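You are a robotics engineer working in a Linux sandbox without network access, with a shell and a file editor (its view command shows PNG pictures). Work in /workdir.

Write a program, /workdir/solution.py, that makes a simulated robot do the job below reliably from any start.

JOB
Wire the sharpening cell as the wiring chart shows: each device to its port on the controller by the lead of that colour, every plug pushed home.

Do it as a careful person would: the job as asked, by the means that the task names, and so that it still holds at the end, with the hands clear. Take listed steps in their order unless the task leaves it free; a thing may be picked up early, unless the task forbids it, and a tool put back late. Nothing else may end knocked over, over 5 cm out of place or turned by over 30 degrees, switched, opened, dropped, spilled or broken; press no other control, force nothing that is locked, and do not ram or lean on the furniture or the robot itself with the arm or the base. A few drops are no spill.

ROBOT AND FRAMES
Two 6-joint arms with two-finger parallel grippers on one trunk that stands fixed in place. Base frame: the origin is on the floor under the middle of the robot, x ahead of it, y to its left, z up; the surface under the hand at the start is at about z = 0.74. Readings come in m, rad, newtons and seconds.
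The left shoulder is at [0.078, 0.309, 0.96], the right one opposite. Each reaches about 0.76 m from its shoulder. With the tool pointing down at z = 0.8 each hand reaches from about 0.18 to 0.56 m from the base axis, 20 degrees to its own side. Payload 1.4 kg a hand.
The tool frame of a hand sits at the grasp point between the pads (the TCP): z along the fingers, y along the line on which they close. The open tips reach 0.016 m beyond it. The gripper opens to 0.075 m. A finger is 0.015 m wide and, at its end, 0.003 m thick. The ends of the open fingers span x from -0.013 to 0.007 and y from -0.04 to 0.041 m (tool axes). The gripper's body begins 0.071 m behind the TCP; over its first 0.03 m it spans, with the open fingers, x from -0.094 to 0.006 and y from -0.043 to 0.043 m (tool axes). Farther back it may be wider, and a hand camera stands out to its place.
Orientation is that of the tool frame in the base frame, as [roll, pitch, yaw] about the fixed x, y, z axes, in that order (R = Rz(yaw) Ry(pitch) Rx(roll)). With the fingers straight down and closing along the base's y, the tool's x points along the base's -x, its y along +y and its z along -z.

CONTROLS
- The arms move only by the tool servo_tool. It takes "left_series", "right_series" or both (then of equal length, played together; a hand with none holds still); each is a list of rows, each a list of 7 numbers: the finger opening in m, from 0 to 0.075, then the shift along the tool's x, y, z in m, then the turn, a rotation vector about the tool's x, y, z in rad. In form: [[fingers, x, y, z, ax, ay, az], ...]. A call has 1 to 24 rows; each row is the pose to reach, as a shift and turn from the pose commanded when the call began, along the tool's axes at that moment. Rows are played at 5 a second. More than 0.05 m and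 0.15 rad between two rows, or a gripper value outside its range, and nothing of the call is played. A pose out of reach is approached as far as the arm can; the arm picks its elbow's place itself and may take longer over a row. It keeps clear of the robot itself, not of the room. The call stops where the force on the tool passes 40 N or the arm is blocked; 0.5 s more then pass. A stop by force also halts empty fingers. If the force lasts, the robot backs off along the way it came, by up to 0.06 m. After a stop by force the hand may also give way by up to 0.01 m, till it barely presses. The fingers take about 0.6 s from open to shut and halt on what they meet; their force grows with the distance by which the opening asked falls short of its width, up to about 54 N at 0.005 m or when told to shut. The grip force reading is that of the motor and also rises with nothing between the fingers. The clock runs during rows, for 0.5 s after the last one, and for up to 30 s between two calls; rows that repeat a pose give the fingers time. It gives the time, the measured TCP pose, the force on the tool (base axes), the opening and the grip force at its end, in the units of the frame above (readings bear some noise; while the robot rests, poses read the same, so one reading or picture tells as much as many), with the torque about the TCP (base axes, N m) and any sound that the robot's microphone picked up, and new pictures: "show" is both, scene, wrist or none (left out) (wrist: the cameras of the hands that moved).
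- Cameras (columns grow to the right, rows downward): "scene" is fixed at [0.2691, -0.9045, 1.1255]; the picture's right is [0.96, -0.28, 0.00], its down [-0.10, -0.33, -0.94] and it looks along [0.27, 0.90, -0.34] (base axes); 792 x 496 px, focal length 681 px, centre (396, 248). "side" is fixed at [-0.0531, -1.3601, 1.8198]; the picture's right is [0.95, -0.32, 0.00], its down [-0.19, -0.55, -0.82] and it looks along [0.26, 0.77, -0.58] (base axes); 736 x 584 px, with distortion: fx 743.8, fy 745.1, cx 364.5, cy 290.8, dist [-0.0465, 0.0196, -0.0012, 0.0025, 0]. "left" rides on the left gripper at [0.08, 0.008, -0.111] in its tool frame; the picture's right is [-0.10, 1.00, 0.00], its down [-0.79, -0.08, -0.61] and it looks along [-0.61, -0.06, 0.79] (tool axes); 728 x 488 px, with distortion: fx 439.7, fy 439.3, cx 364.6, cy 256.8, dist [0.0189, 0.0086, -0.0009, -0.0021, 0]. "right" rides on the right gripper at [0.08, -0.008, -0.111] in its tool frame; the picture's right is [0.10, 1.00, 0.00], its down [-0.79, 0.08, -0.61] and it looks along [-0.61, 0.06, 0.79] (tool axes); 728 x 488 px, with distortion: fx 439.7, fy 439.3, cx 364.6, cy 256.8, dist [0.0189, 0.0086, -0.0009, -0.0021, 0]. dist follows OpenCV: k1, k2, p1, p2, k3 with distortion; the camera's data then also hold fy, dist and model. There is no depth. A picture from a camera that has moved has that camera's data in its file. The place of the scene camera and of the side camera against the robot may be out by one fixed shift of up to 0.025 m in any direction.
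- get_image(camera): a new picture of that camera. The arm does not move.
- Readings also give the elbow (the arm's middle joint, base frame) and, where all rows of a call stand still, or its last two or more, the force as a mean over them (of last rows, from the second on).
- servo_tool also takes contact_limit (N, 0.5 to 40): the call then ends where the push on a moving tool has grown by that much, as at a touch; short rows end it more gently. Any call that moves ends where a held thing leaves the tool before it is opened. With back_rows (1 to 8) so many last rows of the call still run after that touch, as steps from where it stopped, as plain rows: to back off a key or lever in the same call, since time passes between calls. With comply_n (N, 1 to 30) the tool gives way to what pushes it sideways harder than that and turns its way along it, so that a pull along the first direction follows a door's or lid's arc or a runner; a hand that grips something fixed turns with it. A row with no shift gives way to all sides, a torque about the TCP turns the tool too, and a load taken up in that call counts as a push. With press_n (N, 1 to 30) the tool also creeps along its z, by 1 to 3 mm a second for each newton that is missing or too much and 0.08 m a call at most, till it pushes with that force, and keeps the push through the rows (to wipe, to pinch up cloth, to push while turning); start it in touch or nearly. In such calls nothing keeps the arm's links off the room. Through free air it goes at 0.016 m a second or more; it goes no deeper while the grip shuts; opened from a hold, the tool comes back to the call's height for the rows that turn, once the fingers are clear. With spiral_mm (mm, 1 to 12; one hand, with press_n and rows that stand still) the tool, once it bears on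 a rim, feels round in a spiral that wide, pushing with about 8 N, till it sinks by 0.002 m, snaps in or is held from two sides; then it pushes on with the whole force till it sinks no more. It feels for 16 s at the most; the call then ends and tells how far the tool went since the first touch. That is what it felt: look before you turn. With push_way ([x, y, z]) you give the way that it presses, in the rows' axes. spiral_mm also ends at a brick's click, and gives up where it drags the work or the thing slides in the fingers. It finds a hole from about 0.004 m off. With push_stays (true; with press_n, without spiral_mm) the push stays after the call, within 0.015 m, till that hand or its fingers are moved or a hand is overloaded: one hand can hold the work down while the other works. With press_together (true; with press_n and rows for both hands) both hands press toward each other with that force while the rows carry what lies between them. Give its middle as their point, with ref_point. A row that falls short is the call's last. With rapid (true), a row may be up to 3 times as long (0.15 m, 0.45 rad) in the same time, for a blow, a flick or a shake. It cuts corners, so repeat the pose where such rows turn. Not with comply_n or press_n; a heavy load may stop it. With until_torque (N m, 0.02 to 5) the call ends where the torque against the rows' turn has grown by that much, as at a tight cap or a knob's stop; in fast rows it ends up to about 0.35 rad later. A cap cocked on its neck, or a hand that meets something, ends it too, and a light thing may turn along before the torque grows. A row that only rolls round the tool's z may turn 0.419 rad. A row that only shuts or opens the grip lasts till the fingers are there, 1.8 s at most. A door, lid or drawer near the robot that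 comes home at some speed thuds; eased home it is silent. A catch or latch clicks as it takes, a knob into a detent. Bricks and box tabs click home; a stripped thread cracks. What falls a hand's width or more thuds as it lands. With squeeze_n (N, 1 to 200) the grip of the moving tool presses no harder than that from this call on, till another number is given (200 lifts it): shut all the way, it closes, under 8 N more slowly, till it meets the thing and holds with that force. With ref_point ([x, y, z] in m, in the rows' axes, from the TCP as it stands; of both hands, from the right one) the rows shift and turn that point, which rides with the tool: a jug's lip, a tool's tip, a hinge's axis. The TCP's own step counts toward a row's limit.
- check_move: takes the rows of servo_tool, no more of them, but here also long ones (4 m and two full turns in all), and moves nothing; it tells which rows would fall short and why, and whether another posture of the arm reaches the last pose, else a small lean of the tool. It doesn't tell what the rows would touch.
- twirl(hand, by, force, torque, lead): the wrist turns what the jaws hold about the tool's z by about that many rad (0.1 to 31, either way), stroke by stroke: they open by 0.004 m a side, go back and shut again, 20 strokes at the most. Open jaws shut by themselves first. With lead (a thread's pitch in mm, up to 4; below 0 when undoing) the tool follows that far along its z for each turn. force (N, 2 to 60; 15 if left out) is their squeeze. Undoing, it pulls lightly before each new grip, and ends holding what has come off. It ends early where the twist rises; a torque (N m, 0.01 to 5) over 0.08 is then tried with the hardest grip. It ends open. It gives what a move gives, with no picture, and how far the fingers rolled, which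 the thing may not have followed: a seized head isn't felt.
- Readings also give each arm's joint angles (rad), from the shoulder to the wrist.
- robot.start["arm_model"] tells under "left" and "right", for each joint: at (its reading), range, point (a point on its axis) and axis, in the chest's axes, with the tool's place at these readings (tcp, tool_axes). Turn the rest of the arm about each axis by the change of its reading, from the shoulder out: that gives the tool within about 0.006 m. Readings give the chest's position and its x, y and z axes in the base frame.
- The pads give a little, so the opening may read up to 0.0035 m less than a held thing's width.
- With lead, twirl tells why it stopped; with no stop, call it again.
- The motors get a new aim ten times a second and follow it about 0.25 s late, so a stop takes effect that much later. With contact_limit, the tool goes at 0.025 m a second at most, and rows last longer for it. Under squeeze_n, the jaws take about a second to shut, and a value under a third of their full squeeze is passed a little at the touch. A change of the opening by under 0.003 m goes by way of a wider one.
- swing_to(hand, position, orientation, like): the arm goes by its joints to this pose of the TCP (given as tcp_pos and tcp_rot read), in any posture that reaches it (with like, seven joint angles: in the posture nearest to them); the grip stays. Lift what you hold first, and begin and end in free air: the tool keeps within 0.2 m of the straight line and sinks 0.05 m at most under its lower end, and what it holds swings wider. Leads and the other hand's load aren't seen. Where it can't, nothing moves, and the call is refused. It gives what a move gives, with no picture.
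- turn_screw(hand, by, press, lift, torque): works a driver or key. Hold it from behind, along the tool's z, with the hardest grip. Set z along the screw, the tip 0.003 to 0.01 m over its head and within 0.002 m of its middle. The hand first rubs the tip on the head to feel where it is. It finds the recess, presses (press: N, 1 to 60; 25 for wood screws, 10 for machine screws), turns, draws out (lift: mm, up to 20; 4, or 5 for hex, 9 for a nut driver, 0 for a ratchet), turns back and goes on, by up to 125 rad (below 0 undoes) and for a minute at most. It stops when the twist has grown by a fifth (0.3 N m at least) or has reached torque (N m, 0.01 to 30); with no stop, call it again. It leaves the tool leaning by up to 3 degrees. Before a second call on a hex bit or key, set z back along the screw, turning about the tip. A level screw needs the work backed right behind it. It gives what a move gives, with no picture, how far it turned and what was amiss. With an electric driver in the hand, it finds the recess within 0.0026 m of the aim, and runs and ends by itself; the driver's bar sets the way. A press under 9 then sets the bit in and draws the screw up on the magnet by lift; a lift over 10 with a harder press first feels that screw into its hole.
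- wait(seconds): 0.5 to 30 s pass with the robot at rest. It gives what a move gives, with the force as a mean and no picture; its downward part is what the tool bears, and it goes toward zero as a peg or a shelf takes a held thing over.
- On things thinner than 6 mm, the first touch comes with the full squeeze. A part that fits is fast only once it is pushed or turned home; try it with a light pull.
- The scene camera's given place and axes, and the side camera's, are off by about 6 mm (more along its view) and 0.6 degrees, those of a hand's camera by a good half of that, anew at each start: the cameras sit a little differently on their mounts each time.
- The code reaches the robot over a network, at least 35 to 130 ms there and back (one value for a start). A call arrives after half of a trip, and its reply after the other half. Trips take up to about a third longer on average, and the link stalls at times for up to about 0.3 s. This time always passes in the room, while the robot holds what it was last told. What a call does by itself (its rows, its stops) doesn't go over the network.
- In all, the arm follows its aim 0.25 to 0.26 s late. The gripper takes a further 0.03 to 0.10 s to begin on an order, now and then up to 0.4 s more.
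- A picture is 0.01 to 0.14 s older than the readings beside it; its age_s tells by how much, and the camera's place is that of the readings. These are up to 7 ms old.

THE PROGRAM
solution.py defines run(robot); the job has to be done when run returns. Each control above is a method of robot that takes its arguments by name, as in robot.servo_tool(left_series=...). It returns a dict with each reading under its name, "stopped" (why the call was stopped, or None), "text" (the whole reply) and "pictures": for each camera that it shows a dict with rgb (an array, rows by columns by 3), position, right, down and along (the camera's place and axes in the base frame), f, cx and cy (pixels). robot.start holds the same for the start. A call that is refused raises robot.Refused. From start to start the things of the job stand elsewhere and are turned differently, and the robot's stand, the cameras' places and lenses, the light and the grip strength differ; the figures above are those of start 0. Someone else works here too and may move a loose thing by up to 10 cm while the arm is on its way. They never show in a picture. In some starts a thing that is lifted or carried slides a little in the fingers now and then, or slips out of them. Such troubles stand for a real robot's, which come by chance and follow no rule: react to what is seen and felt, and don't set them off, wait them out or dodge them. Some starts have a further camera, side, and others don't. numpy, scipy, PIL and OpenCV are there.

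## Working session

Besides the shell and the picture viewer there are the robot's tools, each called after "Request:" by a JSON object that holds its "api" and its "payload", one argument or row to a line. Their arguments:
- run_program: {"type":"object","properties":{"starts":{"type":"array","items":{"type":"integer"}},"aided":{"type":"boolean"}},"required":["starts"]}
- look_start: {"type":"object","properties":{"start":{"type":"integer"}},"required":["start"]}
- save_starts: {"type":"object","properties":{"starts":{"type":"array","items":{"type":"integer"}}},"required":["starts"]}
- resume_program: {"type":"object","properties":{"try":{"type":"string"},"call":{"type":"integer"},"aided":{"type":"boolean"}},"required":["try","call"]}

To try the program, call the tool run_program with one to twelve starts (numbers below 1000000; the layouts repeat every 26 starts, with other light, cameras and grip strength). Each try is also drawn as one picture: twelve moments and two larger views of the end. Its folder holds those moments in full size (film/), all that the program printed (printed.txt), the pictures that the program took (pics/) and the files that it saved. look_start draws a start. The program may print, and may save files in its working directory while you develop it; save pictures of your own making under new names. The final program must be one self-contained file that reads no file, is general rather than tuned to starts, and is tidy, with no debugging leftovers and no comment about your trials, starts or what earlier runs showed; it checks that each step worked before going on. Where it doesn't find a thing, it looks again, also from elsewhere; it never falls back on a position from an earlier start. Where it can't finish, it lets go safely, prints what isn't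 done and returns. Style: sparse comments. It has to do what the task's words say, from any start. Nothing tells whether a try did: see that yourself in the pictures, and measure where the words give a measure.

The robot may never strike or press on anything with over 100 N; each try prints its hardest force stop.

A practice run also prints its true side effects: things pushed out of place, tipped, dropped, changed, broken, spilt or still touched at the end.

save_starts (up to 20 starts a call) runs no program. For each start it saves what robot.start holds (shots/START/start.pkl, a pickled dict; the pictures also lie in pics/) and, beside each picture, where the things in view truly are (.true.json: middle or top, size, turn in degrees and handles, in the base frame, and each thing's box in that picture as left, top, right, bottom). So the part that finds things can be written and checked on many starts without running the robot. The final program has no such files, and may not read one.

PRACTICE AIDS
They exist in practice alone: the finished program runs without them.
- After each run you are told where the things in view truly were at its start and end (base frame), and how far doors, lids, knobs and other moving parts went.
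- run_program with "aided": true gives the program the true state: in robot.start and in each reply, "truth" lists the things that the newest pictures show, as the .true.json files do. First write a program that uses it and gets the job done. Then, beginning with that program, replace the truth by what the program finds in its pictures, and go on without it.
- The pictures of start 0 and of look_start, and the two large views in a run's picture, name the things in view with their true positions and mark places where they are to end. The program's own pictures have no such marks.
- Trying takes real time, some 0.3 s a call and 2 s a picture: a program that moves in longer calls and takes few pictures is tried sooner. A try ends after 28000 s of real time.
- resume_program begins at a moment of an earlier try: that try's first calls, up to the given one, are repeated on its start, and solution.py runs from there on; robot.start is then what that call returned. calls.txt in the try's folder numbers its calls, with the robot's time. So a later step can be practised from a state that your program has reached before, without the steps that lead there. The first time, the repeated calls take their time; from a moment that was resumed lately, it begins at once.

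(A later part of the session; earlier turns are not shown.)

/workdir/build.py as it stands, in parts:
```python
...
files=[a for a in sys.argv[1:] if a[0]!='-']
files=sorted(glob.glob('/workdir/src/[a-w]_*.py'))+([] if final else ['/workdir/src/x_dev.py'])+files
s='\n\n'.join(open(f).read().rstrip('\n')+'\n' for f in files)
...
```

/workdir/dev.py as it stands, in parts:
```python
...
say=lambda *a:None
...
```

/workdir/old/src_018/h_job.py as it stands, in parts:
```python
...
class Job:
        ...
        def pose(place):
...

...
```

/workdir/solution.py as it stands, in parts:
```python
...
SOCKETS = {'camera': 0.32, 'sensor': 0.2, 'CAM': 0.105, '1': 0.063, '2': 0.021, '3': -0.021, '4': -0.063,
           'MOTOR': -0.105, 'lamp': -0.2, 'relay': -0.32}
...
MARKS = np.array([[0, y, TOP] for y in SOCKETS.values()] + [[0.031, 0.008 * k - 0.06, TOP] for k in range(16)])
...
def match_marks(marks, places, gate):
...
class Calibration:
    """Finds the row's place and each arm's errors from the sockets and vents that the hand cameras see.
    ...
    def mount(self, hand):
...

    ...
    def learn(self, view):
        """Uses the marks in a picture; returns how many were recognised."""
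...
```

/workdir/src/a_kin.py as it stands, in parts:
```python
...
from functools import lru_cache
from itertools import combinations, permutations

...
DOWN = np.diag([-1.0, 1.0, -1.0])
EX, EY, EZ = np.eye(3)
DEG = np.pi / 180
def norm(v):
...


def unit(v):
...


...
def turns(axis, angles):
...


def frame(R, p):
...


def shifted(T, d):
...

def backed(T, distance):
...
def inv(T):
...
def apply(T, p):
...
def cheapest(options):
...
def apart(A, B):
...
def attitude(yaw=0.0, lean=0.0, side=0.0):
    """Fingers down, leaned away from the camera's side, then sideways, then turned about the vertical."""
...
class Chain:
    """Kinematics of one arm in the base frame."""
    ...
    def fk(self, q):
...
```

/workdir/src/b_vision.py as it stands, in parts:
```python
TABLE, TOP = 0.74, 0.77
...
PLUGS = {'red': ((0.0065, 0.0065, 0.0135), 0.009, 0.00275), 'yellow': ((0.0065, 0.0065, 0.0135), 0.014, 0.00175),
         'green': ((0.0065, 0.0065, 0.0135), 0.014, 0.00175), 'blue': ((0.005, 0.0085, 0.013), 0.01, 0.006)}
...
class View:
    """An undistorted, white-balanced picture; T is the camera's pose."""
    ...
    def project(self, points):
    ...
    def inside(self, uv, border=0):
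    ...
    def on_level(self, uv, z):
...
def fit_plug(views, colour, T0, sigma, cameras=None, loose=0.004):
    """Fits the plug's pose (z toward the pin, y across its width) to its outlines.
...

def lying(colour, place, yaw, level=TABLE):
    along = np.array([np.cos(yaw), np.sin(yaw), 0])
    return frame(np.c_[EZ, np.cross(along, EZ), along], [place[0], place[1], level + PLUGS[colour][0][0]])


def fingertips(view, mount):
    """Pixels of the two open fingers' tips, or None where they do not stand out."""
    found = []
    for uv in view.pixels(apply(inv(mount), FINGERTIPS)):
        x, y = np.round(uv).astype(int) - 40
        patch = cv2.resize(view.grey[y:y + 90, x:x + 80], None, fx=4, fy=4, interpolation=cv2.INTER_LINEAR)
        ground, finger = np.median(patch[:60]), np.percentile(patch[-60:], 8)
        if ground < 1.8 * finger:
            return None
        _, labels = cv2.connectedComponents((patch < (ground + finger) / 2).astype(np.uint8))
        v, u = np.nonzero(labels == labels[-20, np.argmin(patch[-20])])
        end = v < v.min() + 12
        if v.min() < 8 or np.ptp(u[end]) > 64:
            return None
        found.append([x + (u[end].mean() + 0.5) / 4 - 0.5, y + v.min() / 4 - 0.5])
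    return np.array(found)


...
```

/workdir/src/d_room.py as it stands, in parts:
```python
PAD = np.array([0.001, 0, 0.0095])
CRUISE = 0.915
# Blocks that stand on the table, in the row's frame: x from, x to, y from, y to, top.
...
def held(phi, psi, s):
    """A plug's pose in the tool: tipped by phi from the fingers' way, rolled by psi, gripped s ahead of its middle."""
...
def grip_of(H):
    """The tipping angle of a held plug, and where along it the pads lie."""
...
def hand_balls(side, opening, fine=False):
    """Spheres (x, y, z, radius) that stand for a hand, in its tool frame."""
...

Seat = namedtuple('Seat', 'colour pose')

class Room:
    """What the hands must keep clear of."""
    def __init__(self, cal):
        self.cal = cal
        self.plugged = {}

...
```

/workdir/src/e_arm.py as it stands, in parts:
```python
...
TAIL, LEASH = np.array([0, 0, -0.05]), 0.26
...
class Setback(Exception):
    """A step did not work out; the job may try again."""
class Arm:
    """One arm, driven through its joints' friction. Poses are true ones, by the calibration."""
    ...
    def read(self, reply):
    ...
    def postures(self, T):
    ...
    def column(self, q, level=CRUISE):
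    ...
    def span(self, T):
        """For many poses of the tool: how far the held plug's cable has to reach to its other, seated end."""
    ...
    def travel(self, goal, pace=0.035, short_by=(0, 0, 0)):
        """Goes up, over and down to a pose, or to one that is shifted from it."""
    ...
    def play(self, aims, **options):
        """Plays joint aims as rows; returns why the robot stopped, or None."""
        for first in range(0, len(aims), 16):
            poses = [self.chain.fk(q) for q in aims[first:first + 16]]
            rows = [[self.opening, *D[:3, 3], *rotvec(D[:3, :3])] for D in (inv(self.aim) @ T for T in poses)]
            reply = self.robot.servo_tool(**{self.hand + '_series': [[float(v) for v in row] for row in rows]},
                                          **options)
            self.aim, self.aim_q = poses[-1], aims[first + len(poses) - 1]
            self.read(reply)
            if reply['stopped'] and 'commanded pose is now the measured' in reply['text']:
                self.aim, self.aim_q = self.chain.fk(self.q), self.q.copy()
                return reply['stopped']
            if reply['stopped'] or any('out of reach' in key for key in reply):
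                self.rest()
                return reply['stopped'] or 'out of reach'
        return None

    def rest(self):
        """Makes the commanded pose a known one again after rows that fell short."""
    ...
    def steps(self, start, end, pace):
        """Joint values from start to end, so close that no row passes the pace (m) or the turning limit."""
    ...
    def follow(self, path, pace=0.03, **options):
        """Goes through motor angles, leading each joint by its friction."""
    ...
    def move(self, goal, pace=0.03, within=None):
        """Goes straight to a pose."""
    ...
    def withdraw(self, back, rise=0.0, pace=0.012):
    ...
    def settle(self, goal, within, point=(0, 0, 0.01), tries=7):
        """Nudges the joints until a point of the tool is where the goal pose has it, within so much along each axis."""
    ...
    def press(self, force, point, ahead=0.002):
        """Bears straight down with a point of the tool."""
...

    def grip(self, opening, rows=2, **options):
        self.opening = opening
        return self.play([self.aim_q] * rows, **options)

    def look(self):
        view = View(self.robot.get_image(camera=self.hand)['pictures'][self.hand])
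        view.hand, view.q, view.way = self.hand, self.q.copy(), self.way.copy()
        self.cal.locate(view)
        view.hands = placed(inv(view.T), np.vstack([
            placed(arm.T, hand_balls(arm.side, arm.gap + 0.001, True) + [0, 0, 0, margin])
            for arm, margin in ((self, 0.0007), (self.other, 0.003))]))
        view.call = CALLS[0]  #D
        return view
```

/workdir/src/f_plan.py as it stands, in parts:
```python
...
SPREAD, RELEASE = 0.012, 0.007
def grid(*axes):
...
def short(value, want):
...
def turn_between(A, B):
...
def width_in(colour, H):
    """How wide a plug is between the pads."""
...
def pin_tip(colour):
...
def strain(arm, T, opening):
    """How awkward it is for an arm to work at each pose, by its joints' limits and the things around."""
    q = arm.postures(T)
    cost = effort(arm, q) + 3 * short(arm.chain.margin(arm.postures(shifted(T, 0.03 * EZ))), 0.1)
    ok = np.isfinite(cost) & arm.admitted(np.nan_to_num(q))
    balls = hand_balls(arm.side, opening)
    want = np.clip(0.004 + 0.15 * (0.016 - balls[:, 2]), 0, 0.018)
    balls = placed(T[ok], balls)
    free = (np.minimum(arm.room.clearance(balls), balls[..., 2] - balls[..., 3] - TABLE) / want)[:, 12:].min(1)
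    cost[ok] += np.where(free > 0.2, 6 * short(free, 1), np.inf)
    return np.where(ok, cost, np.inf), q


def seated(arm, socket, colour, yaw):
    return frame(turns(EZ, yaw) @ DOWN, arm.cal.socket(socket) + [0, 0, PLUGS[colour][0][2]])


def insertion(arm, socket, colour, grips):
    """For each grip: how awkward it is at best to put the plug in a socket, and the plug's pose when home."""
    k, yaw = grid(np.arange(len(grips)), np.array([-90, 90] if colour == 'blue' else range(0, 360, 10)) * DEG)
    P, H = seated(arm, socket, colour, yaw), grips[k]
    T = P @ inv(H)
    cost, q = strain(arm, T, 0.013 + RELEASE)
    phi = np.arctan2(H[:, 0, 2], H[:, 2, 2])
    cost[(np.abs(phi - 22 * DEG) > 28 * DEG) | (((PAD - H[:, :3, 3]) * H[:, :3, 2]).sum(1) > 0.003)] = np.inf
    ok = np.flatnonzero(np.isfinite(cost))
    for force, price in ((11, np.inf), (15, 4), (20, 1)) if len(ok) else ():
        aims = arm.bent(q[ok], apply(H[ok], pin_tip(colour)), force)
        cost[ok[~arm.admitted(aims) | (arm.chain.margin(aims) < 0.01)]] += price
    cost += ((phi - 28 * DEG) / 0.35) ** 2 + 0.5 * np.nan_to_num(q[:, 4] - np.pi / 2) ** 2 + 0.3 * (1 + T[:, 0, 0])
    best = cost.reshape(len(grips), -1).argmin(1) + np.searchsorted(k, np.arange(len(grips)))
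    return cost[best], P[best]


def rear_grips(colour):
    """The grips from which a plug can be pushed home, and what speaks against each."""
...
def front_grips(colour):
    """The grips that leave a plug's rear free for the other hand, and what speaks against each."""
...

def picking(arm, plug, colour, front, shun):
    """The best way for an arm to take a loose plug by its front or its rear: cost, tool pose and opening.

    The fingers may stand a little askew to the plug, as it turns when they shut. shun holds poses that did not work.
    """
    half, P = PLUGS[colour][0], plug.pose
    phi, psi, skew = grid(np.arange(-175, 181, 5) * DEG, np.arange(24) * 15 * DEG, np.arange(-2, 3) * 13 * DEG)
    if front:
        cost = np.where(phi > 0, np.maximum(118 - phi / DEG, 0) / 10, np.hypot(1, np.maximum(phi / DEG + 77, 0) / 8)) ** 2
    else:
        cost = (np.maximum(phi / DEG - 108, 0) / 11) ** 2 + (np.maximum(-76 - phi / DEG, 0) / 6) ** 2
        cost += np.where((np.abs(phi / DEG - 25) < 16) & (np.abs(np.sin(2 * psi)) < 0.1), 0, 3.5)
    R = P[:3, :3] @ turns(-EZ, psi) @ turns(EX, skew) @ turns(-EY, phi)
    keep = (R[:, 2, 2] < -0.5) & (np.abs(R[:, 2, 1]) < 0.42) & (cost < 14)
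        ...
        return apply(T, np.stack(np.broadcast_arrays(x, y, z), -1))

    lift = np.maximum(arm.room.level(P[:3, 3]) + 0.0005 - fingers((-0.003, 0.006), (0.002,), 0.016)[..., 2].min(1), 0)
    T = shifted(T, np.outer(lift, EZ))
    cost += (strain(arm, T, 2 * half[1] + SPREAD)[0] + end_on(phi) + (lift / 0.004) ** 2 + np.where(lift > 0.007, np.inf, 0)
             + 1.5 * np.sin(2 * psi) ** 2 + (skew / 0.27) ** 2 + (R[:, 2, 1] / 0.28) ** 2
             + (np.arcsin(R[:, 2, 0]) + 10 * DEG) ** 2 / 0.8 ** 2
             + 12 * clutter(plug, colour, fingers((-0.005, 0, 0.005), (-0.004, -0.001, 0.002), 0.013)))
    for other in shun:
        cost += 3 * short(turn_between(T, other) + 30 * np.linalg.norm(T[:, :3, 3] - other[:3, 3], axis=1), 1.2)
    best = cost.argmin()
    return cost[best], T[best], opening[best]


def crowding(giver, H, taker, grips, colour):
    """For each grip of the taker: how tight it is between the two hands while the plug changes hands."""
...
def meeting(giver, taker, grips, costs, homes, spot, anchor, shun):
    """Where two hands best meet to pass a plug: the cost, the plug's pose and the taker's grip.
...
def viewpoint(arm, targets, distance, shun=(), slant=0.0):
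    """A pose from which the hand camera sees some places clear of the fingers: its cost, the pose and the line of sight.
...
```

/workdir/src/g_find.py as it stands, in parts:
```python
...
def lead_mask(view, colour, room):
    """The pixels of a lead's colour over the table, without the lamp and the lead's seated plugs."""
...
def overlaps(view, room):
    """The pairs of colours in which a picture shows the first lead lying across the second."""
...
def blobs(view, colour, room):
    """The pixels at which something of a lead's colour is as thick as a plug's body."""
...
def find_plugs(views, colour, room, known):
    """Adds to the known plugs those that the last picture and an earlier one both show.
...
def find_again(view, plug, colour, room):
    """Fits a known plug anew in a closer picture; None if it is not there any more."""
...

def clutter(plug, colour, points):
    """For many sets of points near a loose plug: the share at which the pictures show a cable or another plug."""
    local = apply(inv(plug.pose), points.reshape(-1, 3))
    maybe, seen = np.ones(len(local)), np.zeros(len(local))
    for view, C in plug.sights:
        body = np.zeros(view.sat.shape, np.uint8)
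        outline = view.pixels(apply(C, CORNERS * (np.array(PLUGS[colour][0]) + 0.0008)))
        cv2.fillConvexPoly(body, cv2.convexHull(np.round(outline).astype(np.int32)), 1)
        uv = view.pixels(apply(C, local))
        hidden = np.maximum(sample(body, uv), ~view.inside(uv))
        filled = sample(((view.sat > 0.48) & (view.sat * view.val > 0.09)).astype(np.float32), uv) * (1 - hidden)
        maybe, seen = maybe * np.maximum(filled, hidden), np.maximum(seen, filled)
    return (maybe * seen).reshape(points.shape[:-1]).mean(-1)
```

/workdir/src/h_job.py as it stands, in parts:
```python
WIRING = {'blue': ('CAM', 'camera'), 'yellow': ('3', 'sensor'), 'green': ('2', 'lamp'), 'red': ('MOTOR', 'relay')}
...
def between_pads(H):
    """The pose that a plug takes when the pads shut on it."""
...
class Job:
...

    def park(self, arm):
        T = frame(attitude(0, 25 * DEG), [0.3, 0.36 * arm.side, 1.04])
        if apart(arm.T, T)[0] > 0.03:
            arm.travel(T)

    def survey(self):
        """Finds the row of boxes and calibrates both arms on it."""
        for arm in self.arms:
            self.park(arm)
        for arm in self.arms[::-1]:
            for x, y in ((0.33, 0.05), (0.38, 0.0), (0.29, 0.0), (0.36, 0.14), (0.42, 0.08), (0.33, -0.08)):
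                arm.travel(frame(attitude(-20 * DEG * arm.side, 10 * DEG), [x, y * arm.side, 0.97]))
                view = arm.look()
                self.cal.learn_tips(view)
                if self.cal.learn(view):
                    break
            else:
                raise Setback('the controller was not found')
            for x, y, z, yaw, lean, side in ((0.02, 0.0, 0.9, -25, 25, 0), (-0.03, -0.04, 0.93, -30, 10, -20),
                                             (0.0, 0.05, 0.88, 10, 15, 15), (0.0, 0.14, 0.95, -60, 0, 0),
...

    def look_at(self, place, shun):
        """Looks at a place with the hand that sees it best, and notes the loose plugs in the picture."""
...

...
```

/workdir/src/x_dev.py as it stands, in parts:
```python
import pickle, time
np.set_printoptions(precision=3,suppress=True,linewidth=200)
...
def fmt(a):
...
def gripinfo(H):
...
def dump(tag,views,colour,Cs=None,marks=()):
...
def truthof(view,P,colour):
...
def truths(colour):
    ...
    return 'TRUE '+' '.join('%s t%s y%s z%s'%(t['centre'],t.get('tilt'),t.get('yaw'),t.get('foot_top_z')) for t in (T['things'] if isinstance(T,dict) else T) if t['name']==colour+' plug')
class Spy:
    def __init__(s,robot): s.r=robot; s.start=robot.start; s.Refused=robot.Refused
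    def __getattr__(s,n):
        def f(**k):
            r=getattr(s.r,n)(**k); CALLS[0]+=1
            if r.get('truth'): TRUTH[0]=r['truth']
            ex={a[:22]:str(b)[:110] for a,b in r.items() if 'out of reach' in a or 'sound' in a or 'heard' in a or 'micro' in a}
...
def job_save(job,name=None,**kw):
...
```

```bash
cd /workdir && python3 - <<'E'
def sub(f,a,b,n=1):
    s=open(f).read(); assert s.count(a)>=1,(f,a); open(f,'w').write(s.replace(a,b,n))
f='src/f_plan.py'
sub(f,'def picking(arm, plug, colour, front, shun):','def picking(arm, plug, colour, front):')
sub(f,' shun holds poses that did not work.\n    """\n    half, P','\n    """\n    half, P')
sub(f,'''    for other in shun:
        cost += 3 * short(turn_between(T, other) + 30 * np.linalg.norm(T[:, :3, 3] - other[:3, 3], axis=1), 1.2)
''','')
sub(f,'''    return np.where(ok, cost, np.inf), q''','''    for other in arm.room.tried:
        cost += 3 * short(turn_between(T, other) + 30 * np.linalg.norm(T[:, :3, 3] - other[:3, 3], axis=1), 1.2)
    return np.where(ok, cost, np.inf), q''')
sub(f,'''by its joints' limits and the things around."""''','''by its joints, the things around and earlier failures."""''')
sub('src/d_room.py','self.plugged = {}','self.plugged, self.tried = {}, []')
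f='src/e_arm.py'
sub(f,'''            reply = self.robot.servo_tool(**{self.hand + '_series': [[float(v) for v in row] for row in rows]},
                                          **options)
''','''            try:
                reply = self.robot.servo_tool(**{self.hand + '_series': np.array(rows).tolist()}, **options)
            except self.robot.Refused:
                self.rest()
                return 'refused'
''')
sub(f,'''            self.read(reply)
            if reply['stopped'] and''','''            self.read(reply)
            self.other.read(reply)
            if reply['stopped'] and''')
sub(f,'''    def grip(self''','''    def relax(self):
        for share in (0.5, 0.0):
            self.play(self.steps(self.aim_q, self.q + share * (self.aim_q - self.q), 0.01))

    def grip(self''')
sub(f,'hand_balls(arm.side, arm.gap + 0.001, True)','hand_balls(arm.side, round(arm.gap + 0.001, 4), True)')
sub('src/f_plan.py','balls = hand_balls(arm.side, opening)','balls = hand_balls(arm.side, round(opening, 3))')
s=open('src/b_vision.py').read()
a=s.index('def lying('); b=s.index('def fingertips(')
open('dev.py','a').write(s[a:b])
open('src/b_vision.py','w').write(s[:a]+s[b:])
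s=open('src/h_job.py').read()
survey=s[s.index('    def park('):s.index('    def look_at(')]
open('src/h_hands.py','w').write('''def between_pads(H, colour, gap):
    """The pose that a plug takes between shut pads, given how far apart they stay."""
    phi, s = grip_of(H)
    R = turns(-EY, phi) @ H[:3, :3]
    before = np.arctan2(R[1, 0], R[0, 0])
    psi = (np.round(before / (5 * DEG)) + np.arange(-12, 13)) * 5 * DEG
    grips = held(phi, psi, 0.0)
    width = width_in(colour, grips)
    miss = np.abs(width - PAD_GIVE - gap) + (width > width_in(colour, H) + 0.002)
    best = ((miss / 0.0005) ** 2 + ((psi - before) / 0.45) ** 2 + 1.5 * (np.abs(np.sin(2 * psi)) > 0.1)).argmin()
    if miss[best] > 0.0016:
        raise Setback('the %s plug is not between the fingers' % colour)
    R = grips[best, :3, :3]
    return frame(R, apply(H, s * EZ) * [1, 0, 1] - s * R[:, 2])


def shut(arm, colour, H):
    arm.grip(0.0, 4)
    say('shut', arm.hand, gripinfo(H), arm.gap, arm.reply['stopped'])  #D
    arm.plug = between_pads(H, colour, arm.gap)


def in_hand(arm, colour, depth=0.0006, tipping=0.005):
    """Looks how the plug sits in the fingers; depth and tipping tell how little is known of that."""
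    expected = between_pads(arm.plug, colour, arm.gap)
    view = arm.look()
    ray = expected[:3, 3] - view.mount[:3, 3]
    B = frame(turns(EY, np.arctan2(ray[0], ray[2])), np.zeros(3))

    def fit(slid, tipped, depth, tipping):
        H = frame(turns(EY, tipped), PAD) @ shifted(expected, slid * expected[:3, 2] - PAD)
        H, agree, disagree = fit_plug([view], colour, inv(B) @ H, [0.004, 0.0006, depth, 0.008, tipping, 0.008],
                                      [inv(B) @ view.mount])
        return (agree - disagree) / (agree + disagree + 0.05) - 0.03 * apart(B @ H, expected)[1], B @ H

    score, H = fit(0, 0, depth, tipping)
    if score < 0.6 or apart(H, expected)[0] > 0.001 + 1.5 * depth:
        say('in hand: slid?', score, gripinfo(H))  #D
        score, H = max((fit(slid, tipped, 0.003, max(tipping, 0.08)) for slid, tipped in
                        ((0, 0), (-0.005, 0), (0.005, 0), (-0.01, 0), (0.01, 0), (0, -0.35), (0, 0.35))), key=lambda o: o[0])
    say('in hand', arm.hand, gripinfo(arm.plug), '->', gripinfo(H), score, arm.gap, truthof(view, view.tool @ H, colour))  #D
    view.fitted = inv(view.mount) @ H  #D
    dump('hand', [view], colour)  #D
    if score < 0.25:
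        raise Setback('the %s plug is not seen in the fingers' % colour)
    arm.plug = H
    return view


def park(arm):
    T = frame(attitude(0, 25 * DEG), [0.3, 0.36 * arm.side, 1.04])
    if apart(arm.T, T)[0] > 0.03:
        arm.travel(T)


def pick(arm, colour, plug, front):
    """Takes a loose plug by its front or its rear and lifts it."""
    def aim():
        cost, T, opening = picking(arm, plug, colour, front)
        if not np.isfinite(cost):
            raise Setback('the %s plug is out of reach' % colour)
        say('aim', cost, gripinfo(inv(T) @ plug.pose), 'skew', np.arcsin(T[:3, 1] @ plug.pose[:3, 2]) / DEG, 'tilt', np.arcsin(T[2, 1]) / DEG, 'q2', arm.postures(T)[2])  #D
        arm.opening = opening
        return T, unit(EZ - T[2, 1] * T[:3, 1])

    park(arm.other)
    T, up = aim()
    try:
        arm.travel(T, short_by=0.055 * up)
        view = arm.look()
        plug = find_again(view, plug, colour, arm.room)
        dump('hover', view, colour, [inv(view.T) @ plug.pose] if plug else [])  #D
        if plug is None:
            raise Setback('the %s plug is no longer where it was' % colour)
        T, up = aim()
        if apart(arm.T, T)[1] > 0.6:
            arm.travel(T, short_by=0.055 * up)
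        arm.move(shifted(T, 0.018 * up), 0.015, 0.002)
        view = arm.look()
        P, agree, disagree = fit_plug([view], colour, plug.pose, [0.004, 0.004, 0.0006, 0.03, 0.03, 0.15])
        dump('low', view, colour)  #D
        say('low', (P - plug.pose)[:3, 3] * 1e3, agree, disagree, truthof(view, P, colour))  #D
        if agree - 0.6 * disagree < 0.35:
            raise Setback('the %s plug is no longer where it was' % colour)
        T = P @ inv(plug.pose) @ T
        arm.move(shifted(T, 0.01 * up), 0.006, 0.0015)
        arm.move(T, 0.004)
        arm.settle(T, (0.0018, 0.0018, 0.0012), tries=2)
        say('touch', (arm.T - T)[:3, 3] * 1e3)  #D
        if apart(arm.T, T)[0] > 0.006:
            raise Setback('the fingers do not get down to the %s plug' % colour)
        shut(arm, colour, inv(arm.T) @ P)
    finally:
        arm.room.tried.append(T)
    arm.withdraw(0, 0.04, 0.015)
    in_hand(arm, colour, 0.0015, 0.06)


def taking(giver, colour, socket):
    """The grips by which the other hand may take a held plug, their costs, and the plug's poses when home."""
    taker = giver.other
    rear, rear_costs = rear_grips(colour)
    if grip_of(giver.plug)[1] > 0:
        grips, (costs, homes) = rear, insertion(taker, socket, colour, rear)
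        costs = costs + rear_costs
    else:
        (grips, costs), homes = front_grips(colour), None
        later = insertion(giver, socket, colour, rear)[0] + rear_costs
        good = later < later.min() + 1.5
        costs = costs + [np.min(crowding(taker, G, giver, rear[good], colour) + later[good], initial=np.inf) for G in grips]
    return grips, costs + crowding(giver, giver.plug, taker, grips, colour), homes


def take(giver, colour, P, G):
    """Brings a held plug to the pose P, where the other hand shuts on it with the grip G."""
    taker = giver.other
    giver.travel(P @ inv(giver.plug), 0.025)
    seen = in_hand(giver, colour)
    if crowding(giver, giver.plug, taker, G[None], colour)[0] > 7.5:
        raise Setback('the %s plug has shifted in the fingers' % colour)
    P = giver.T @ giver.plug
    taker.opening = width_in(colour, G) + SPREAD + 0.012
    taker.travel(backed(P @ inv(G), 0.05))
    for back in (0.03, 0.012):
        taker.move(backed(P @ inv(G), back), 0.012, 0.002)
        view = taker.look()
        camera = shifted(giver.T @ seen.mount, P[:3, 3] - (giver.T @ giver.plug)[:3, 3])
        Q, agree, disagree = fit_plug([view, seen], colour, P, [0.003] * 3 + [0.05] * 3, [view.T, camera])
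        say('take', (inv(taker.T) @ Q - inv(taker.T) @ P)[:3, 3] * 1e3, np.degrees(apart(P, Q)[1]), agree, disagree, truthof(view, Q, colour))  #D
        dump('take', [view], colour)  #D
        if disagree > 0.45 * agree:
            raise Setback('the other hand does not make out the %s plug' % colour)
        P = Q
        taker.opening = width_in(colour, G) + SPREAD
    before = giver.T @ giver.plug
    taker.move(P @ inv(G), 0.005, 0.001)
    P = giver.T @ giver.plug @ inv(before) @ P
    say('at', (inv(taker.T) @ P - G)[:3, 3] * 1e3, 'giver moved', apart(giver.T @ giver.plug, before)[0] * 1e3)  #D
    if apart(taker.T @ G, P)[0] > 0.0035:
        raise Setback('the hands did not meet to pass the %s plug' % colour)
    shut(taker, colour, inv(taker.T) @ P)


def hand_over(giver, colour, socket, spot, anchor):
    """Passes a plug to the other hand, which takes it by the free end."""
    taker, shun = giver.other, []
    while taker.plug is None:
        cost, P, G = meeting(giver, taker, *taking(giver, colour, socket), spot, anchor, shun)
        if not np.isfinite(cost) or len(shun) == 3:
            raise Setback('the hands cannot pass the %s plug' % colour)
        say('meet', giver.hand, cost, P[:3, 3], P[:3, 2], gripinfo(G), 'q2', giver.postures(P @ inv(giver.plug))[2], taker.postures(P @ inv(G))[2])  #D
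        try:
            take(giver, colour, P, G)
        except Setback:
            say('RETAKE', sys.exc_info()[1])  #D
            shun.append(P)
            if apart(taker.T, giver.T)[0] < 0.1:
                taker.grip(taker.gap + SPREAD if taker.opening == 0 else taker.opening, 3)
                taker.withdraw(0.05)
            park(taker)
            in_hand(giver, colour)
    giver.grip(giver.gap + SPREAD, 3)
    giver.plug = None
    giver.withdraw(0.03, pace=0.01)
    giver.withdraw(0.035, pace=0.02)
    park(giver)
    in_hand(taker, colour, 0.0025, 0.02)


def pin_at(arm, colour, R, place):
    """The tool's pose that puts the held plug's tip at a place, with the plug turned as R."""
    return frame(R, place - R @ pin_tip(colour)) @ inv(arm.plug)


def opening_of(socket, view, cal, level):
    """Where a picture shows a socket's opening, by the marks around it if it is hidden."""
    places = apply(cal.row, MARKS)
    marks = view.marks()
    pairs = match_marks(marks, places, 0.005)
    uv = view.project(cal.socket(socket))
    if len(pairs):
        weight = 1 / (np.linalg.norm(places[pairs[:, 0]] - cal.socket(socket), axis=1) + 0.015) ** 2
        uv = uv + np.average(marks[pairs[:, 1], :2] - view.project(places[pairs[:, 0]]), 0, weight)
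    say('hole', list(SOCKETS).index(socket) in pairs[:, 0], len(pairs), uv - view.project(cal.socket(socket)))  #D
    return view.on_level(uv, level)


def lower(arm, colour, R, place):
    """Lets the pin down on a place until it is stopped or well below it; returns the height of its tip."""
    tip, stalls = apply(arm.plug, pin_tip(colour)), 0
    T = pin_at(arm, colour, R, place + 0.005 * EZ)
    arm.move(T, 0.004)
    arm.settle(T, (0.0007, 0.0007, 0.002), tip, 4)
    height = apply(arm.T, tip)[2]
    trace = [(apply(arm.T, tip) - place) * 1e3]  #D
    for _ in range(12):
        arm.settle(pin_at(arm, colour, R, np.r_[place[:2], height - 0.0022]), 0.0008, tip, 1)
        before, height = height, apply(arm.T, tip)[2]
        stalls = stalls + 1 if before - height < 0.0006 else 0
        trace.append((apply(arm.T, tip) - place) * 1e3)  #D
        if stalls == 3 or height < place[2] - 0.006:
            break
    say('lower', *['%.1f,%.1f,%.1f' % tuple(t) for t in trace], truthof(None, arm.T @ arm.plug, colour))  #D
    return height


def push_home(arm, colour, level):
    """Presses the held plug down, harder step by step; returns whether it went home."""
    tip = apply(arm.plug, pin_tip(colour))
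    sunk = level - apply(arm.T, tip)[2]
    trace = []  #D
    for force in (4, 8, 11, 14, 17, 20, 24):
        if arm.snapped or force > 14 and sunk < 0.0015 and level - apply(arm.T, tip)[2] < 0.006:
            break
        arm.press(force, tip)
        trace.append('%d:%.1f' % (force, (apply(arm.T, tip)[2] - level) * 1e3))  #D
    if arm.snapped:
        arm.press(10, tip)
    arm.relax()
    say('push', *trace, 'relaxed', (apply(arm.T, tip)[2] - level) * 1e3, arm.snapped, truthof(None, arm.T @ arm.plug, colour))  #D
    return arm.snapped or level - apply(arm.T, tip)[2] > PLUGS[colour][1] - 0.001


def insert(arm, colour, socket):
    """One go at a socket with the held plug; returns whether it is home."""
    cal = arm.cal
    (cost,), (home,) = insertion(arm, socket, colour, arm.plug[None])
    say('insert', colour, socket, arm.hand, cost, 'q2', arm.postures(home @ inv(arm.plug))[2])  #D
    if not np.isfinite(cost):
        raise Setback('the %s plug is held badly for its socket' % colour)
    R = home[:3, :3]
    arm.room.tried.append(home @ inv(arm.plug))
    arm.travel(pin_at(arm, colour, R, cal.socket(socket) + 0.018 * EZ), 0.025)
    view = in_hand(arm, colour)
    cal.learn(view)
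    hole = opening_of(socket, view, cal, TOP)
    away = unit((hole - view.T[:3, 3]) * [1, 1, 0])
    # A touch beside the opening tells how deep in the picture the pin's tip lies.
    level = np.clip(lower(arm, colour, R, hole + away * (0.009 + PLUGS[colour][2])), TOP - 0.008, TOP + 0.008)
    hole = view.on_level(view.project(hole), level)
    arm.withdraw(0, 0.006)
    for nudge in (0, -0.0018, 0.0018):
        arm.move(pin_at(arm, colour, R, hole + 0.008 * EZ), 0.006)
        view = in_hand(arm, colour)
        hole = opening_of(socket, view, cal, level)
        dump('socket', view, colour, marks=[hole])  #D
        arm.snapped = False
        lower(arm, colour, R, hole + nudge * away)
        if push_home(arm, colour, level):
            return True
        arm.withdraw(0, 0.025)
    return False


def let_go(arm):
    arm.grip(arm.gap + RELEASE + PAD_GIVE, 3)
    arm.plug = None
    arm.withdraw(0.02, 0.015, 0.01)
    arm.follow(arm.column(arm.q, 0.95), 0.02)


def lay_down(arm, colour, near):
    """Lays the held plug on the table, where both hands reach it well."""
    yaw, lean, dx, dy = grid(np.arange(-90, 91, 15) * DEG, np.arange(-15, 46, 10) * DEG, (-0.11, 0.14, 0.17),
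                             np.arange(-3, 4) * 0.04)
    T = frame(attitude(yaw, lean), near + np.c_[dx, dy, 0 * dx])
    P = T @ arm.plug
    low = np.minimum(apply(P, np.array([pin_tip(colour), -0.02 * EZ]))[..., 2].min(1) - 0.005, T[:, 2, 3] - 0.016)
    T = shifted(T, np.outer(TABLE + 0.002 - low, EZ))
    cost = (strain(arm, T, 0.03)[0] + 3 * P[:, 2, 2] ** 2 + 0.5 * P[:, 0, 2] + 2 * (dx < 0)
            + 8 * np.linalg.norm(T[:, :2, 3] - [0.45, 0], axis=1) + 100 * np.maximum(arm.span(T) - 0.22, 0))
    T = T[cost.argmin()]
    say('lay down', T[:3, 3], cost.min())  #D
    arm.travel(T, 0.02, 0.02 * EZ)
    arm.move(T, 0.006)
    let_go(arm)
''')
sub('src/d_room.py','CRUISE = 0.915','PAD_GIVE = 0.0011\nCRUISE = 0.915')
survey=survey[survey.index('    def survey('):].replace('self.park(','park(')
import os; os.remove('src/h_job.py')
open('src/i_job.py','w').write('''WIRING = {'green': ('2', 'lamp'), 'yellow': ('3', 'sensor'), 'blue': ('CAM', 'camera'), 'red': ('MOTOR', 'relay')}
AROUND = np.array([[1, 0, 0], [0, 1, 0], [-1, 0, 0], [0, -1, 0]])
# Where to look for a lost plug, from the middle between its lead's sockets.
SEARCH = np.array([[0.17, 0, 0], [0.2, 0.17, 0], [0.2, -0.17, 0], [0, 0.08, 0], [0, -0.08, 0], [0.05, 0.3, 0],
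                   [0.05, -0.3, 0]]) + (TABLE - TOP) * EZ


def distinct(places):
    kept = []
    for place in places:
        if all(norm(place - other) > 0.04 for other in kept):
            kept.append(place)
    return kept


class Job:
    def __init__(self, robot):
        start, hands = robot.start, ('left', 'right')
        chains = {hand: Chain(start['arm_model'][hand], np.round(start['chest position'], 3)) for hand in hands}
        mounts = {hand: inv(chain.fk(chain.q0)) @ View(start['pictures'][hand]).T for hand, chain in chains.items()}
        self.cal = Calibration(chains, mounts)
        self.room = Room(self.cal)
        self.arms = [Arm(robot, hand, chain, self.room) for hand, chain in chains.items()]
        self.arms[0].other, self.arms[1].other = self.arms[::-1]
        self.seen = {colour: [] for colour in PLUGS}

'''+survey+'''    def look_at(self, targets, distance, earlier=(), slant=0.0):
        """Looks at some places with the hand that sees them best, from another side than earlier pictures did."""
        centre = np.mean(targets, axis=0)
        earlier = [view for view in earlier if view.inside(view.project(centre), 20)]
        shun = [unit(centre - view.T[:3, 3]) for view in earlier]
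        options = []
        for arm in self.arms:
            cost, T, _ = viewpoint(arm, np.array(targets), distance, shun, slant)
            options.append((cost + sum(view.hand != arm.hand for view in earlier[-1:]) + apart(arm.T, T)[0], arm, T))
        cost, arm, T = cheapest(options)
        if not np.isfinite(cost):
            return None
        park(arm.other)
        arm.opening = 0.0
        arm.travel(T)
        return arm.look()

    def order(self):
        """Looks over the table; returns the leads' colours, those that lie on others first."""
        above = set()
        for side in (-1, 1):
            targets = [apply(self.cal.row, [x, side * y, TABLE]) for x in (0.14, 0.23, 0.32) for y in (0, 0.17, 0.34)]
            view = self.look_at(targets, 0.4)
            if view is not None:
                dump('over', view, 'red', [])  #D
                above |= overlaps(view, self.room)
                for colour, places in self.seen.items():
                    places += [view.on_level(uv, TABLE + 0.006) for uv in blobs(view, colour, self.room)]
        order, left = [], list(WIRING)
        while left:
            order.append(min(left, key=lambda colour: sum((other, colour) in above for other in left)))
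            left.remove(order[-1])
        say('order', order, above, {c: len(distinct(p)) for c, p in self.seen.items()})  #D
        return order

    def open_sockets(self, colour):
        return [name for name in WIRING[colour] if name not in self.room.plugged]

    def middle(self, colour):
        return np.mean([self.cal.socket(name) for name in WIRING[colour]], axis=0)

    def find(self, colour):
        """A lead's loose plugs."""
        count = len(self.open_sockets(colour))
        search = list(self.middle(colour) + SEARCH)
        targets = distinct(self.seen[colour])[:count] or [search.pop(0)]
        views, plugs, hints, chased = [], [], [], []
        for k in range(12):
            spread = 0.025 if hints or count == 2 else 0.07
            view = self.look_at([place + spread * way for place in targets for way in AROUND], 0.27, views)
            if view is not None:
                views.append(view)
                hints = find_plugs(views, colour, self.room, plugs)
                dump('find', view, colour, [inv(view.T) @ plug.pose for plug in plugs])  #D
                say('find', colour, k, view.hand, [fmt(plug.pose[:3, 3]) for plug in plugs], len(hints), truths(colour))  #D
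            if len(plugs) >= count or plugs and k >= 2:
                break
            chased += targets
            hints = [place for place in hints if sum(norm(place - other) < 0.04 for other in chased) < 3]
            targets = distinct(hints + (targets if hints and k == 0 else []))[:count - len(plugs)]
            if not targets and view is not None:
                targets = [place for place in cable_end(view, colour, self.room, self.middle(colour))
                           if all(norm(place - other) > 0.06 for other in chased)]
            if not targets and not search:
                break
            targets = targets or [search.pop(0)]
        self.seen[colour] = [plug.pose[:3, 3] for plug in plugs]
        if not plugs:
            raise Setback('no loose %s plug is in sight' % colour)
        return plugs

    def plan(self, colour, plugs):
        """Which plug goes to which socket, which arm picks it up, and whether by its front."""
        sockets, (grips, costs) = self.open_sockets(colour), rear_grips(colour)
        fits = {(arm, name): min((insertion(arm, name, colour, grips)[0] + costs).min(), 15)
                for arm in self.arms for name in sockets}
        options = []
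        for plug, arm, front in product(plugs, self.arms, (True, False)):
            cost = picking(arm, plug, colour, front)[0]
            # The device comes first, since the lead's other plug gets dragged about and a port is easier to reach.
            options += [(cost + fits[arm.other if front else arm, name] + 5 * (name == WIRING[colour][0])
                         + 6 * abs(plug.pose[1, 3] - self.cal.socket(name)[1]), plug, name, arm, front) for name in sockets]
        cost, plug, socket, arm, front = cheapest(options)
        say('plan', colour, socket, cost, plug.pose[:3, 3], plug.pose[:3, 2], arm.hand, 'front' if front else 'rear')  #D
        if not np.isfinite(cost):
            raise Setback('the %s plug is out of reach' % colour)
        return plug, socket, arm, front

    def connect(self, colour):
        """Puts one loose plug of a lead in one of its sockets."""
        plugs = self.find(colour)
        plug, socket, arm, front = self.plan(colour, plugs)
        others = [other.pose for other in plugs if other is not plug]
        ends = [self.cal.socket(name) + 0.06 * EZ for name in WIRING[colour] if name in self.room.plugged]
        arm.anchor = arm.other.anchor = ends[0] if ends else None
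        anchor = (ends + [apply(P, TAIL) for P in others + [plug.pose]])[0]
        spot = np.r_[(plug.pose[:2, 3] + self.cal.socket(socket)[:2]) / 2, 0.91]
        pick(arm, colour, plug, front)
        for _ in range(3):
            if insertion(arm, socket, colour, arm.plug[None])[0][0] < 12:
                break
            hand_over(arm, colour, socket, spot, anchor)
            arm = arm.other
        job_save(self, colour=colour, socket=socket, hand=arm.hand)  #D
        if not any(insert(arm, colour, socket) for _ in range(3)):
            raise Setback('the %s plug did not go into %s' % (colour, socket))
        axes = (arm.T @ arm.plug)[:3, :3]
        self.room.plugged[socket] = Seat(colour, np.arctan2(-axes[0, 1], axes[1, 1]))
        self.room.tried.clear()
        self.seen[colour] = [P[:3, 3] for P in others]
        let_go(arm)
        say('DONE', colour, socket)  #D

    def recover(self, colour):
        """Lays down what a hand still holds and takes both hands away."""
        holder = next((arm for arm in self.arms if arm.plug is not None and arm.gap > 0.0015), None)
        for arm in sorted(self.arms, key=lambda arm: arm is holder):
            for attempt in range(4):
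                try:
                    if arm is holder and arm.plug is not None and attempt < 3:
                        lay_down(arm, colour, self.middle(colour))
                        self.seen[colour].insert(0, np.r_[arm.T[:2, 3], TABLE])
                    elif arm.T[2, 3] < 1.0:
                        arm.plug = None
                        arm.grip(max(arm.opening, arm.gap + RELEASE), 3)
                        arm.withdraw(0.02, 0.02)
                    park(arm)
                    break
                except Setback:
                    say('in recover:', sys.exc_info()[1])  #D
                    arm.withdraw(0.015, 0.025)
            arm.plug = None

    def inspect(self):
        """Looks at the seated plugs, and counts those as loose that are not seen upright in their sockets."""
        for group in (('camera', 'sensor'), ('CAM', '1', '2', '3', '4', 'MOTOR'), ('lamp', 'relay')):
            doubted, views = [name for name in group if name in self.room.plugged], []
            while doubted and len(views) < 3:
                view = self.look_at([self.cal.socket(name) + 0.015 * EZ for name in doubted], 0.24, views, 40 * DEG)
                if view is None:
                    break
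                views.append(view)
                self.cal.learn(view)
                doubted = [name for name in doubted if not stands(view, name, self.room)]
                dump('check', view, 'red', [])  #D
            for name in doubted:
                say('NOT SEATED', name)  #D
                self.seen[self.room.plugged.pop(name).colour].insert(0, self.cal.socket(name))

    def wire(self):
        order = self.order()
        for _ in range(4):
            for colour in order:
                setbacks = 0
                while self.open_sockets(colour) and setbacks < 4:
                    try:
                        job_save(self, colour=colour, order=order)  #D
                        self.connect(colour)
                    except Setback:
                        say('SETBACK', colour, sys.exc_info()[1])  #D
                        setbacks += 1
                        self.recover(colour)
            self.inspect()
            if not any(self.open_sockets(colour) for colour in order):
                break
            if CALLS[0] > 1500: break  #D


def run(robot):
    robot = Spy(robot)  #D
    job = Job(robot)
    job.survey()
    job.wire()
    for arm in job.arms:
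        park(arm)
    print('plugged:', sorted(job.room.plugged))
    say('END', TIMES)  #D
''')
sub('src/a_kin.py','combinations, permutations','combinations, permutations, product')
sub('src/d_room.py',"'colour pose'","'colour yaw'")
sub('src/f_plan.py','''def seated(arm, socket, colour, yaw):
    return frame(turns(EZ, yaw) @ DOWN, arm.cal.socket(socket) + [0, 0, PLUGS[colour][0][2]])''','''def seated(cal, socket, colour, yaw):
    return frame(turns(EZ, yaw) @ DOWN, cal.socket(socket) + [0, 0, PLUGS[colour][0][2]])''')
sub('src/f_plan.py','seated(arm, socket, colour, yaw), grips','seated(arm.cal, socket, colour, yaw), grips')
sub('src/g_find.py','def clutter(','''def cable_end(view, colour, room, origin):
    """A place just beyond the farthest piece of a lead that a picture shows, in a list; empty if it shows none."""
    v, u = np.nonzero(cv2.morphologyEx(lead_mask(view, colour, room), cv2.MORPH_OPEN, np.ones((3, 3))))
    if len(u) < 60:
        return []
    end = max(view.on_level(np.c_[u, v], TABLE)[::5], key=lambda place: norm(place - origin))
    return [end + 0.03 * unit((end - origin) * [1, 1, 0])]


def stands(view, socket, room):
    """Whether a picture shows a plug upright in its socket."""
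    seat = room.plugged[socket]
    home = seated(room.cal, socket, *seat)
    P, agree, disagree = fit_plug([view], seat.colour, home, [0.004, 0.004, 0.001, 0.12, 0.12, 0.3])
    say('stands', socket, (P - home)[:3, 3] * 1e3, 'tilt', np.arccos(-P[2, 2]) / DEG, agree, disagree, truthof(view, P, seat.colour))  #D
    return agree - 0.6 * disagree > 0.45 and -P[2, 2] > np.cos(11 * DEG) and apart(P, home)[0] < 0.012


def clutter(''')
sub('src/x_dev.py','import pickle, time','import pickle, time, sys\nTIMES={}')
sub('src/x_dev.py','''            r=getattr(s.r,n)(**k); CALLS[0]+=1
''','''            t0=time.time()
            try: r=getattr(s.r,n)(**k)
            except s.Refused as e: say('   ! REFUSED',n,str(e)[:150]); raise
            CALLS[0]+=1; TIMES[n]=round(TIMES.get(n,0)+time.time()-t0,1); TIMES['cpu']=round(time.process_time()); TIMES['sim']=r.get('time_s'); TIMES['wall']=round(time.time()-T0)
''')
sub('src/x_dev.py','class Spy:','T0=time.time()\nclass Spy:')
E
python3 build.py && python3 - <<'E'
import ast,builtins,sys
src=open('/workdir/solution.py').read(); t=ast.parse(src)
ns={}; exec(compile(src,'s','exec'),ns)
import symtable
def walk(tab):
    for s in tab.get_symbols():
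        if s.is_referenced() and s.is_global() and s.get_name() not in ns and not hasattr(builtins,s.get_name()): print('undefined',s.get_name(),'in',tab.get_name())
    for c in tab.get_children(): walk(c)
walk(symtable.symtable(src,'s','exec'))
E
cat > lint.py <<'E'
import builtins,symtable,re
src=open('/workdir/solution.py').read()
ns={}; exec(compile(src,'s','exec'),ns)
def walk(tab):
    for s in tab.get_symbols():
        if s.is_referenced() and s.is_global() and s.get_name() not in ns and not hasattr(builtins,s.get_name()): print('undefined',s.get_name(),'in',tab.get_name())
    for c in tab.get_children(): walk(c)
walk(symtable.symtable(src,'s','exec'))
for n in set(re.findall(r'def (\w+)',src))|{k for k in ns if k[0]!='_'}:
    if len(re.findall(r'\b'+n+r'\b',src))<2 and n not in('run','__init__','__getattr__'): print('unused',n)
E
python3 lint.py
```

```text
undefined i in top
undefined j in top
undefined k in top
undefined name in top
undefined y in top
undefined a in top
undefined z in top
undefined i in top
undefined j in top
undefined k in top
undefined name in top
undefined y in top
undefined a in top
undefined z in top
unused NUM
unused LOG
unused job_load
```

Request:
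{"api": "run_program", "payload": {
  "starts": [1,2,12],
  "aided": true
}}

```text
start 1: the program crashed; ended at 213 s after 141 calls; force stops 0; side effects: none; picture: runs/027_start1/film.png
truly, at the start (base frame, m): blue lead middle [0.682, 0.117, 0.743]; blue plug middle [0.593, 0.228, 0.745], turned -115.0 degrees; blue plug middle [0.588, 0.09, 0.746], turned -126.0 degrees; yellow lead middle [0.647, -0.003, 0.744]; yellow plug middle [0.525, 0.009, 0.746], turned -66.0 degrees; yellow plug middle [0.58, -0.111, 0.746], turned -60.0 degrees; green lead middle [0.71, -0.16, 0.744]; green plug middle [0.66, -0.027, 0.746], turned -124.0 degrees; green plug middle [0.599, -0.166, 0.746], turned -117.0 degrees; red lead middle [0.664, -0.338, 0.743]; red plug middle [0.557, -0.276, 0.746], turned -86.0 degrees; red plug middle [0.567, -0.416, 0.746], turned -86.0 degrees
truly, at the end (base frame, m): blue lead middle [0.682, 0.117, 0.743]; blue plug middle [0.593, 0.228, 0.745], turned -115.0 degrees; blue plug middle [0.588, 0.09, 0.746], turned -126.0 degrees; yellow lead middle [0.647, -0.005, 0.744]; yellow plug middle [0.525, 0.009, 0.746], turned -66.0 degrees; yellow plug middle [0.579, -0.112, 0.746], turned -64.0 degrees; green lead middle [0.489, -0.302, 0.804]; green plug middle [0.552, -0.222, 0.75], turned -167.0 degrees; green plug middle [0.405, -0.23, 0.782], turned -61.0 degrees; red lead middle [0.664, -0.338, 0.743]; red plug middle [0.557, -0.276, 0.746], turned -86.0 degrees; red plug middle [0.567, -0.416, 0.746], turned -86.0 degrees
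truly, parts that move: door lever turns from 0 (shut) to 40 (open) degrees: -0 at the start, -0 to -0 on the way, -0 at the end
Traceback (most recent call last):
  File "solution.py", line 1876, in run
    job.wire()
    ~~~~~~~~^^
  File "solution.py", line 1860, in wire
    job_save(self, colour=colour, order=order)  #D
    ~~~~~~~~^^^^^^^^^^^^^^^^^^^^^^^^^^^^^^^^^^
  File "solution.py", line 1960, in job_save
    pickle.dump(S,open(name or 's%04d.pkl'%CALLS[0],'wb'))
    ~~~~~~~~~~~^^^^^^^^^^^^^^^^^^^^^^^^^^^^^^^^^^^^^^^^^^^
_pickle.PicklingError: Can't pickle <class '<run_path>.Seat'>: import of module '<run_path>' failed

start 2: the program crashed; ended at 156 s after 107 calls; force stops 0; side effects: none; picture: runs/027_start2/film.png
truly, at the start (base frame, m): blue lead middle [0.663, 0.201, 0.742]; blue plug middle [0.601, 0.308, 0.745], turned -116.0 degrees; blue plug middle [0.541, 0.182, 0.745], turned -116.0 degrees; yellow lead middle [0.703, 0.089, 0.745]; yellow plug middle [0.606, 0.106, 0.746], turned -78.0 degrees; yellow plug middle [0.634, -0.031, 0.746], turned -78.0 degrees; green lead middle [0.706, -0.071, 0.743]; green plug middle [0.604, 0.018, 0.746], turned -80.0 degrees; green plug middle [0.629, -0.12, 0.746], turned -80.0 degrees; red lead middle [0.711, -0.227, 0.743]; red plug middle [0.581, -0.181, 0.746], turned -60.0 degrees; red plug middle [0.651, -0.302, 0.746], turned -60.0 degrees
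truly, at the end (base frame, m): blue lead middle [0.663, 0.201, 0.742]; blue plug middle [0.601, 0.308, 0.745], turned -116.0 degrees; blue plug middle [0.541, 0.182, 0.745], turned -116.0 degrees; yellow lead middle [0.496, 0.221, 0.808]; yellow plug middle [0.405, 0.22, 0.782], turned -129.0 degrees; yellow plug middle [0.491, 0.105, 0.749], turned -54.0 degrees; green lead middle [0.692, -0.051, 0.743]; green plug middle [0.586, 0.069, 0.746], turned -101.0 degrees; green plug middle [0.629, -0.119, 0.746], turned -73.0 degrees; red lead middle [0.711, -0.227, 0.743]; red plug middle [0.581, -0.181, 0.746], turned -60.0 degrees; red plug middle [0.651, -0.302, 0.746], turned -60.0 degrees; door lever middle [0.139, 0.672, 1.021], turned to -0.0 degrees (shut 0.0, open 40.0)
truly, parts that move: door lever turns from 0 (shut) to 40 (open) degrees: -0 at the start, -0 to -0 on the way, -0 at the end
Traceback (most recent call last):
  File "solution.py", line 1876, in run
    job.wire()
    ~~~~~~~~^^
  File "solution.py", line 1860, in wire
    job_save(self, colour=colour, order=order)  #D
    ~~~~~~~~^^^^^^^^^^^^^^^^^^^^^^^^^^^^^^^^^^
  File "solution.py", line 1960, in job_save
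    pickle.dump(S,open(name or 's%04d.pkl'%CALLS[0],'wb'))
    ~~~~~~~~~~~^^^^^^^^^^^^^^^^^^^^^^^^^^^^^^^^^^^^^^^^^^^
_pickle.PicklingError: Can't pickle <class '<run_path>.Seat'>: import of module '<run_path>' failed

start 12: the program crashed; ended at 231 s after 154 calls; force stops 0; side effects: none; picture: runs/027_start12/film.png
truly, at the start (base frame, m): blue lead middle [0.723, 0.125, 0.742]; blue plug middle [0.637, 0.214, 0.745], turned -102.0 degrees; blue plug middle [0.609, 0.077, 0.745], turned -102.0 degrees; yellow lead middle [0.693, -0.033, 0.743]; yellow plug middle [0.58, 0.024, 0.746], turned -82.0 degrees; yellow plug middle [0.6, -0.114, 0.746], turned -82.0 degrees; green lead middle [0.627, -0.205, 0.743]; green plug middle [0.514, -0.148, 0.746], turned -83.0 degrees; green plug middle [0.531, -0.287, 0.746], turned -83.0 degrees; red lead middle [0.68, -0.394, 0.743]; red plug middle [0.556, -0.398, 0.746], turned -54.0 degrees; red plug middle [0.638, -0.511, 0.746], turned -54.0 degrees
truly, at the end (base frame, m): blue lead middle [0.723, 0.125, 0.742]; blue plug middle [0.637, 0.214, 0.745], turned -102.0 degrees; blue plug middle [0.609, 0.077, 0.745], turned -102.0 degrees; yellow lead middle [0.693, -0.033, 0.743]; yellow plug middle [0.58, 0.024, 0.746], turned -82.0 degrees; yellow plug middle [0.6, -0.114, 0.746], turned -82.0 degrees; green lead middle [0.458, -0.303, 0.773]; green plug middle [0.405, -0.33, 0.782], turned 119.0 degrees; green plug middle [0.584, -0.347, 0.747], turned 44.0 degrees; red lead middle [0.68, -0.394, 0.743]; red plug middle [0.556, -0.398, 0.746], turned -54.0 degrees; red plug middle [0.638, -0.511, 0.746], turned -54.0 degrees
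Traceback (most recent call last):
  File "solution.py", line 1876, in run
    job.wire()
    ~~~~~~~~^^
  File "solution.py", line 1860, in wire
    job_save(self, colour=colour, order=order)  #D
    ~~~~~~~~^^^^^^^^^^^^^^^^^^^^^^^^^^^^^^^^^^
  File "solution.py", line 1960, in job_save
    pickle.dump(S,open(name or 's%04d.pkl'%CALLS[0],'wb'))
    ~~~~~~~~~~~^^^^^^^^^^^^^^^^^^^^^^^^^^^^^^^^^^^^^^^^^^^
_pickle.PicklingError: Can't pickle <class '<run_path>.Seat'>: import of module '<run_path>' failed
```

```bash
cd /workdir; for r in runs/027*; do echo $r; grep -E "order|SETBACK|RETAKE|DONE|NOT SEATED|END|recover|!  *[A-Z]" $r/log.txt | cut -c1-200; done
```

```text
runs/027_start1
  33 order ['green', 'red', 'yellow', 'blue'] {('yellow', 'blue'), ('blue', 'yellow')} {'red': 2, 'yellow': 2, 'green': 2, 'blue': 2}
  68 RETAKE the hands did not meet to pass the green plug
 141 DONE green lamp
runs/027_start12
  25 order ['green', 'yellow', 'blue', 'red'] set() {'red': 1, 'yellow': 2, 'green': 2, 'blue': 2}
  71 RETAKE the right arm cannot reach a pose
 154 DONE green lamp
runs/027_start2
  33 order ['yellow', 'green', 'blue', 'red'] {('yellow', 'green'), ('yellow', 'blue')} {'red': 2, 'yellow': 2, 'green': 2, 'blue': 2}
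 107 DONE yellow sensor
```

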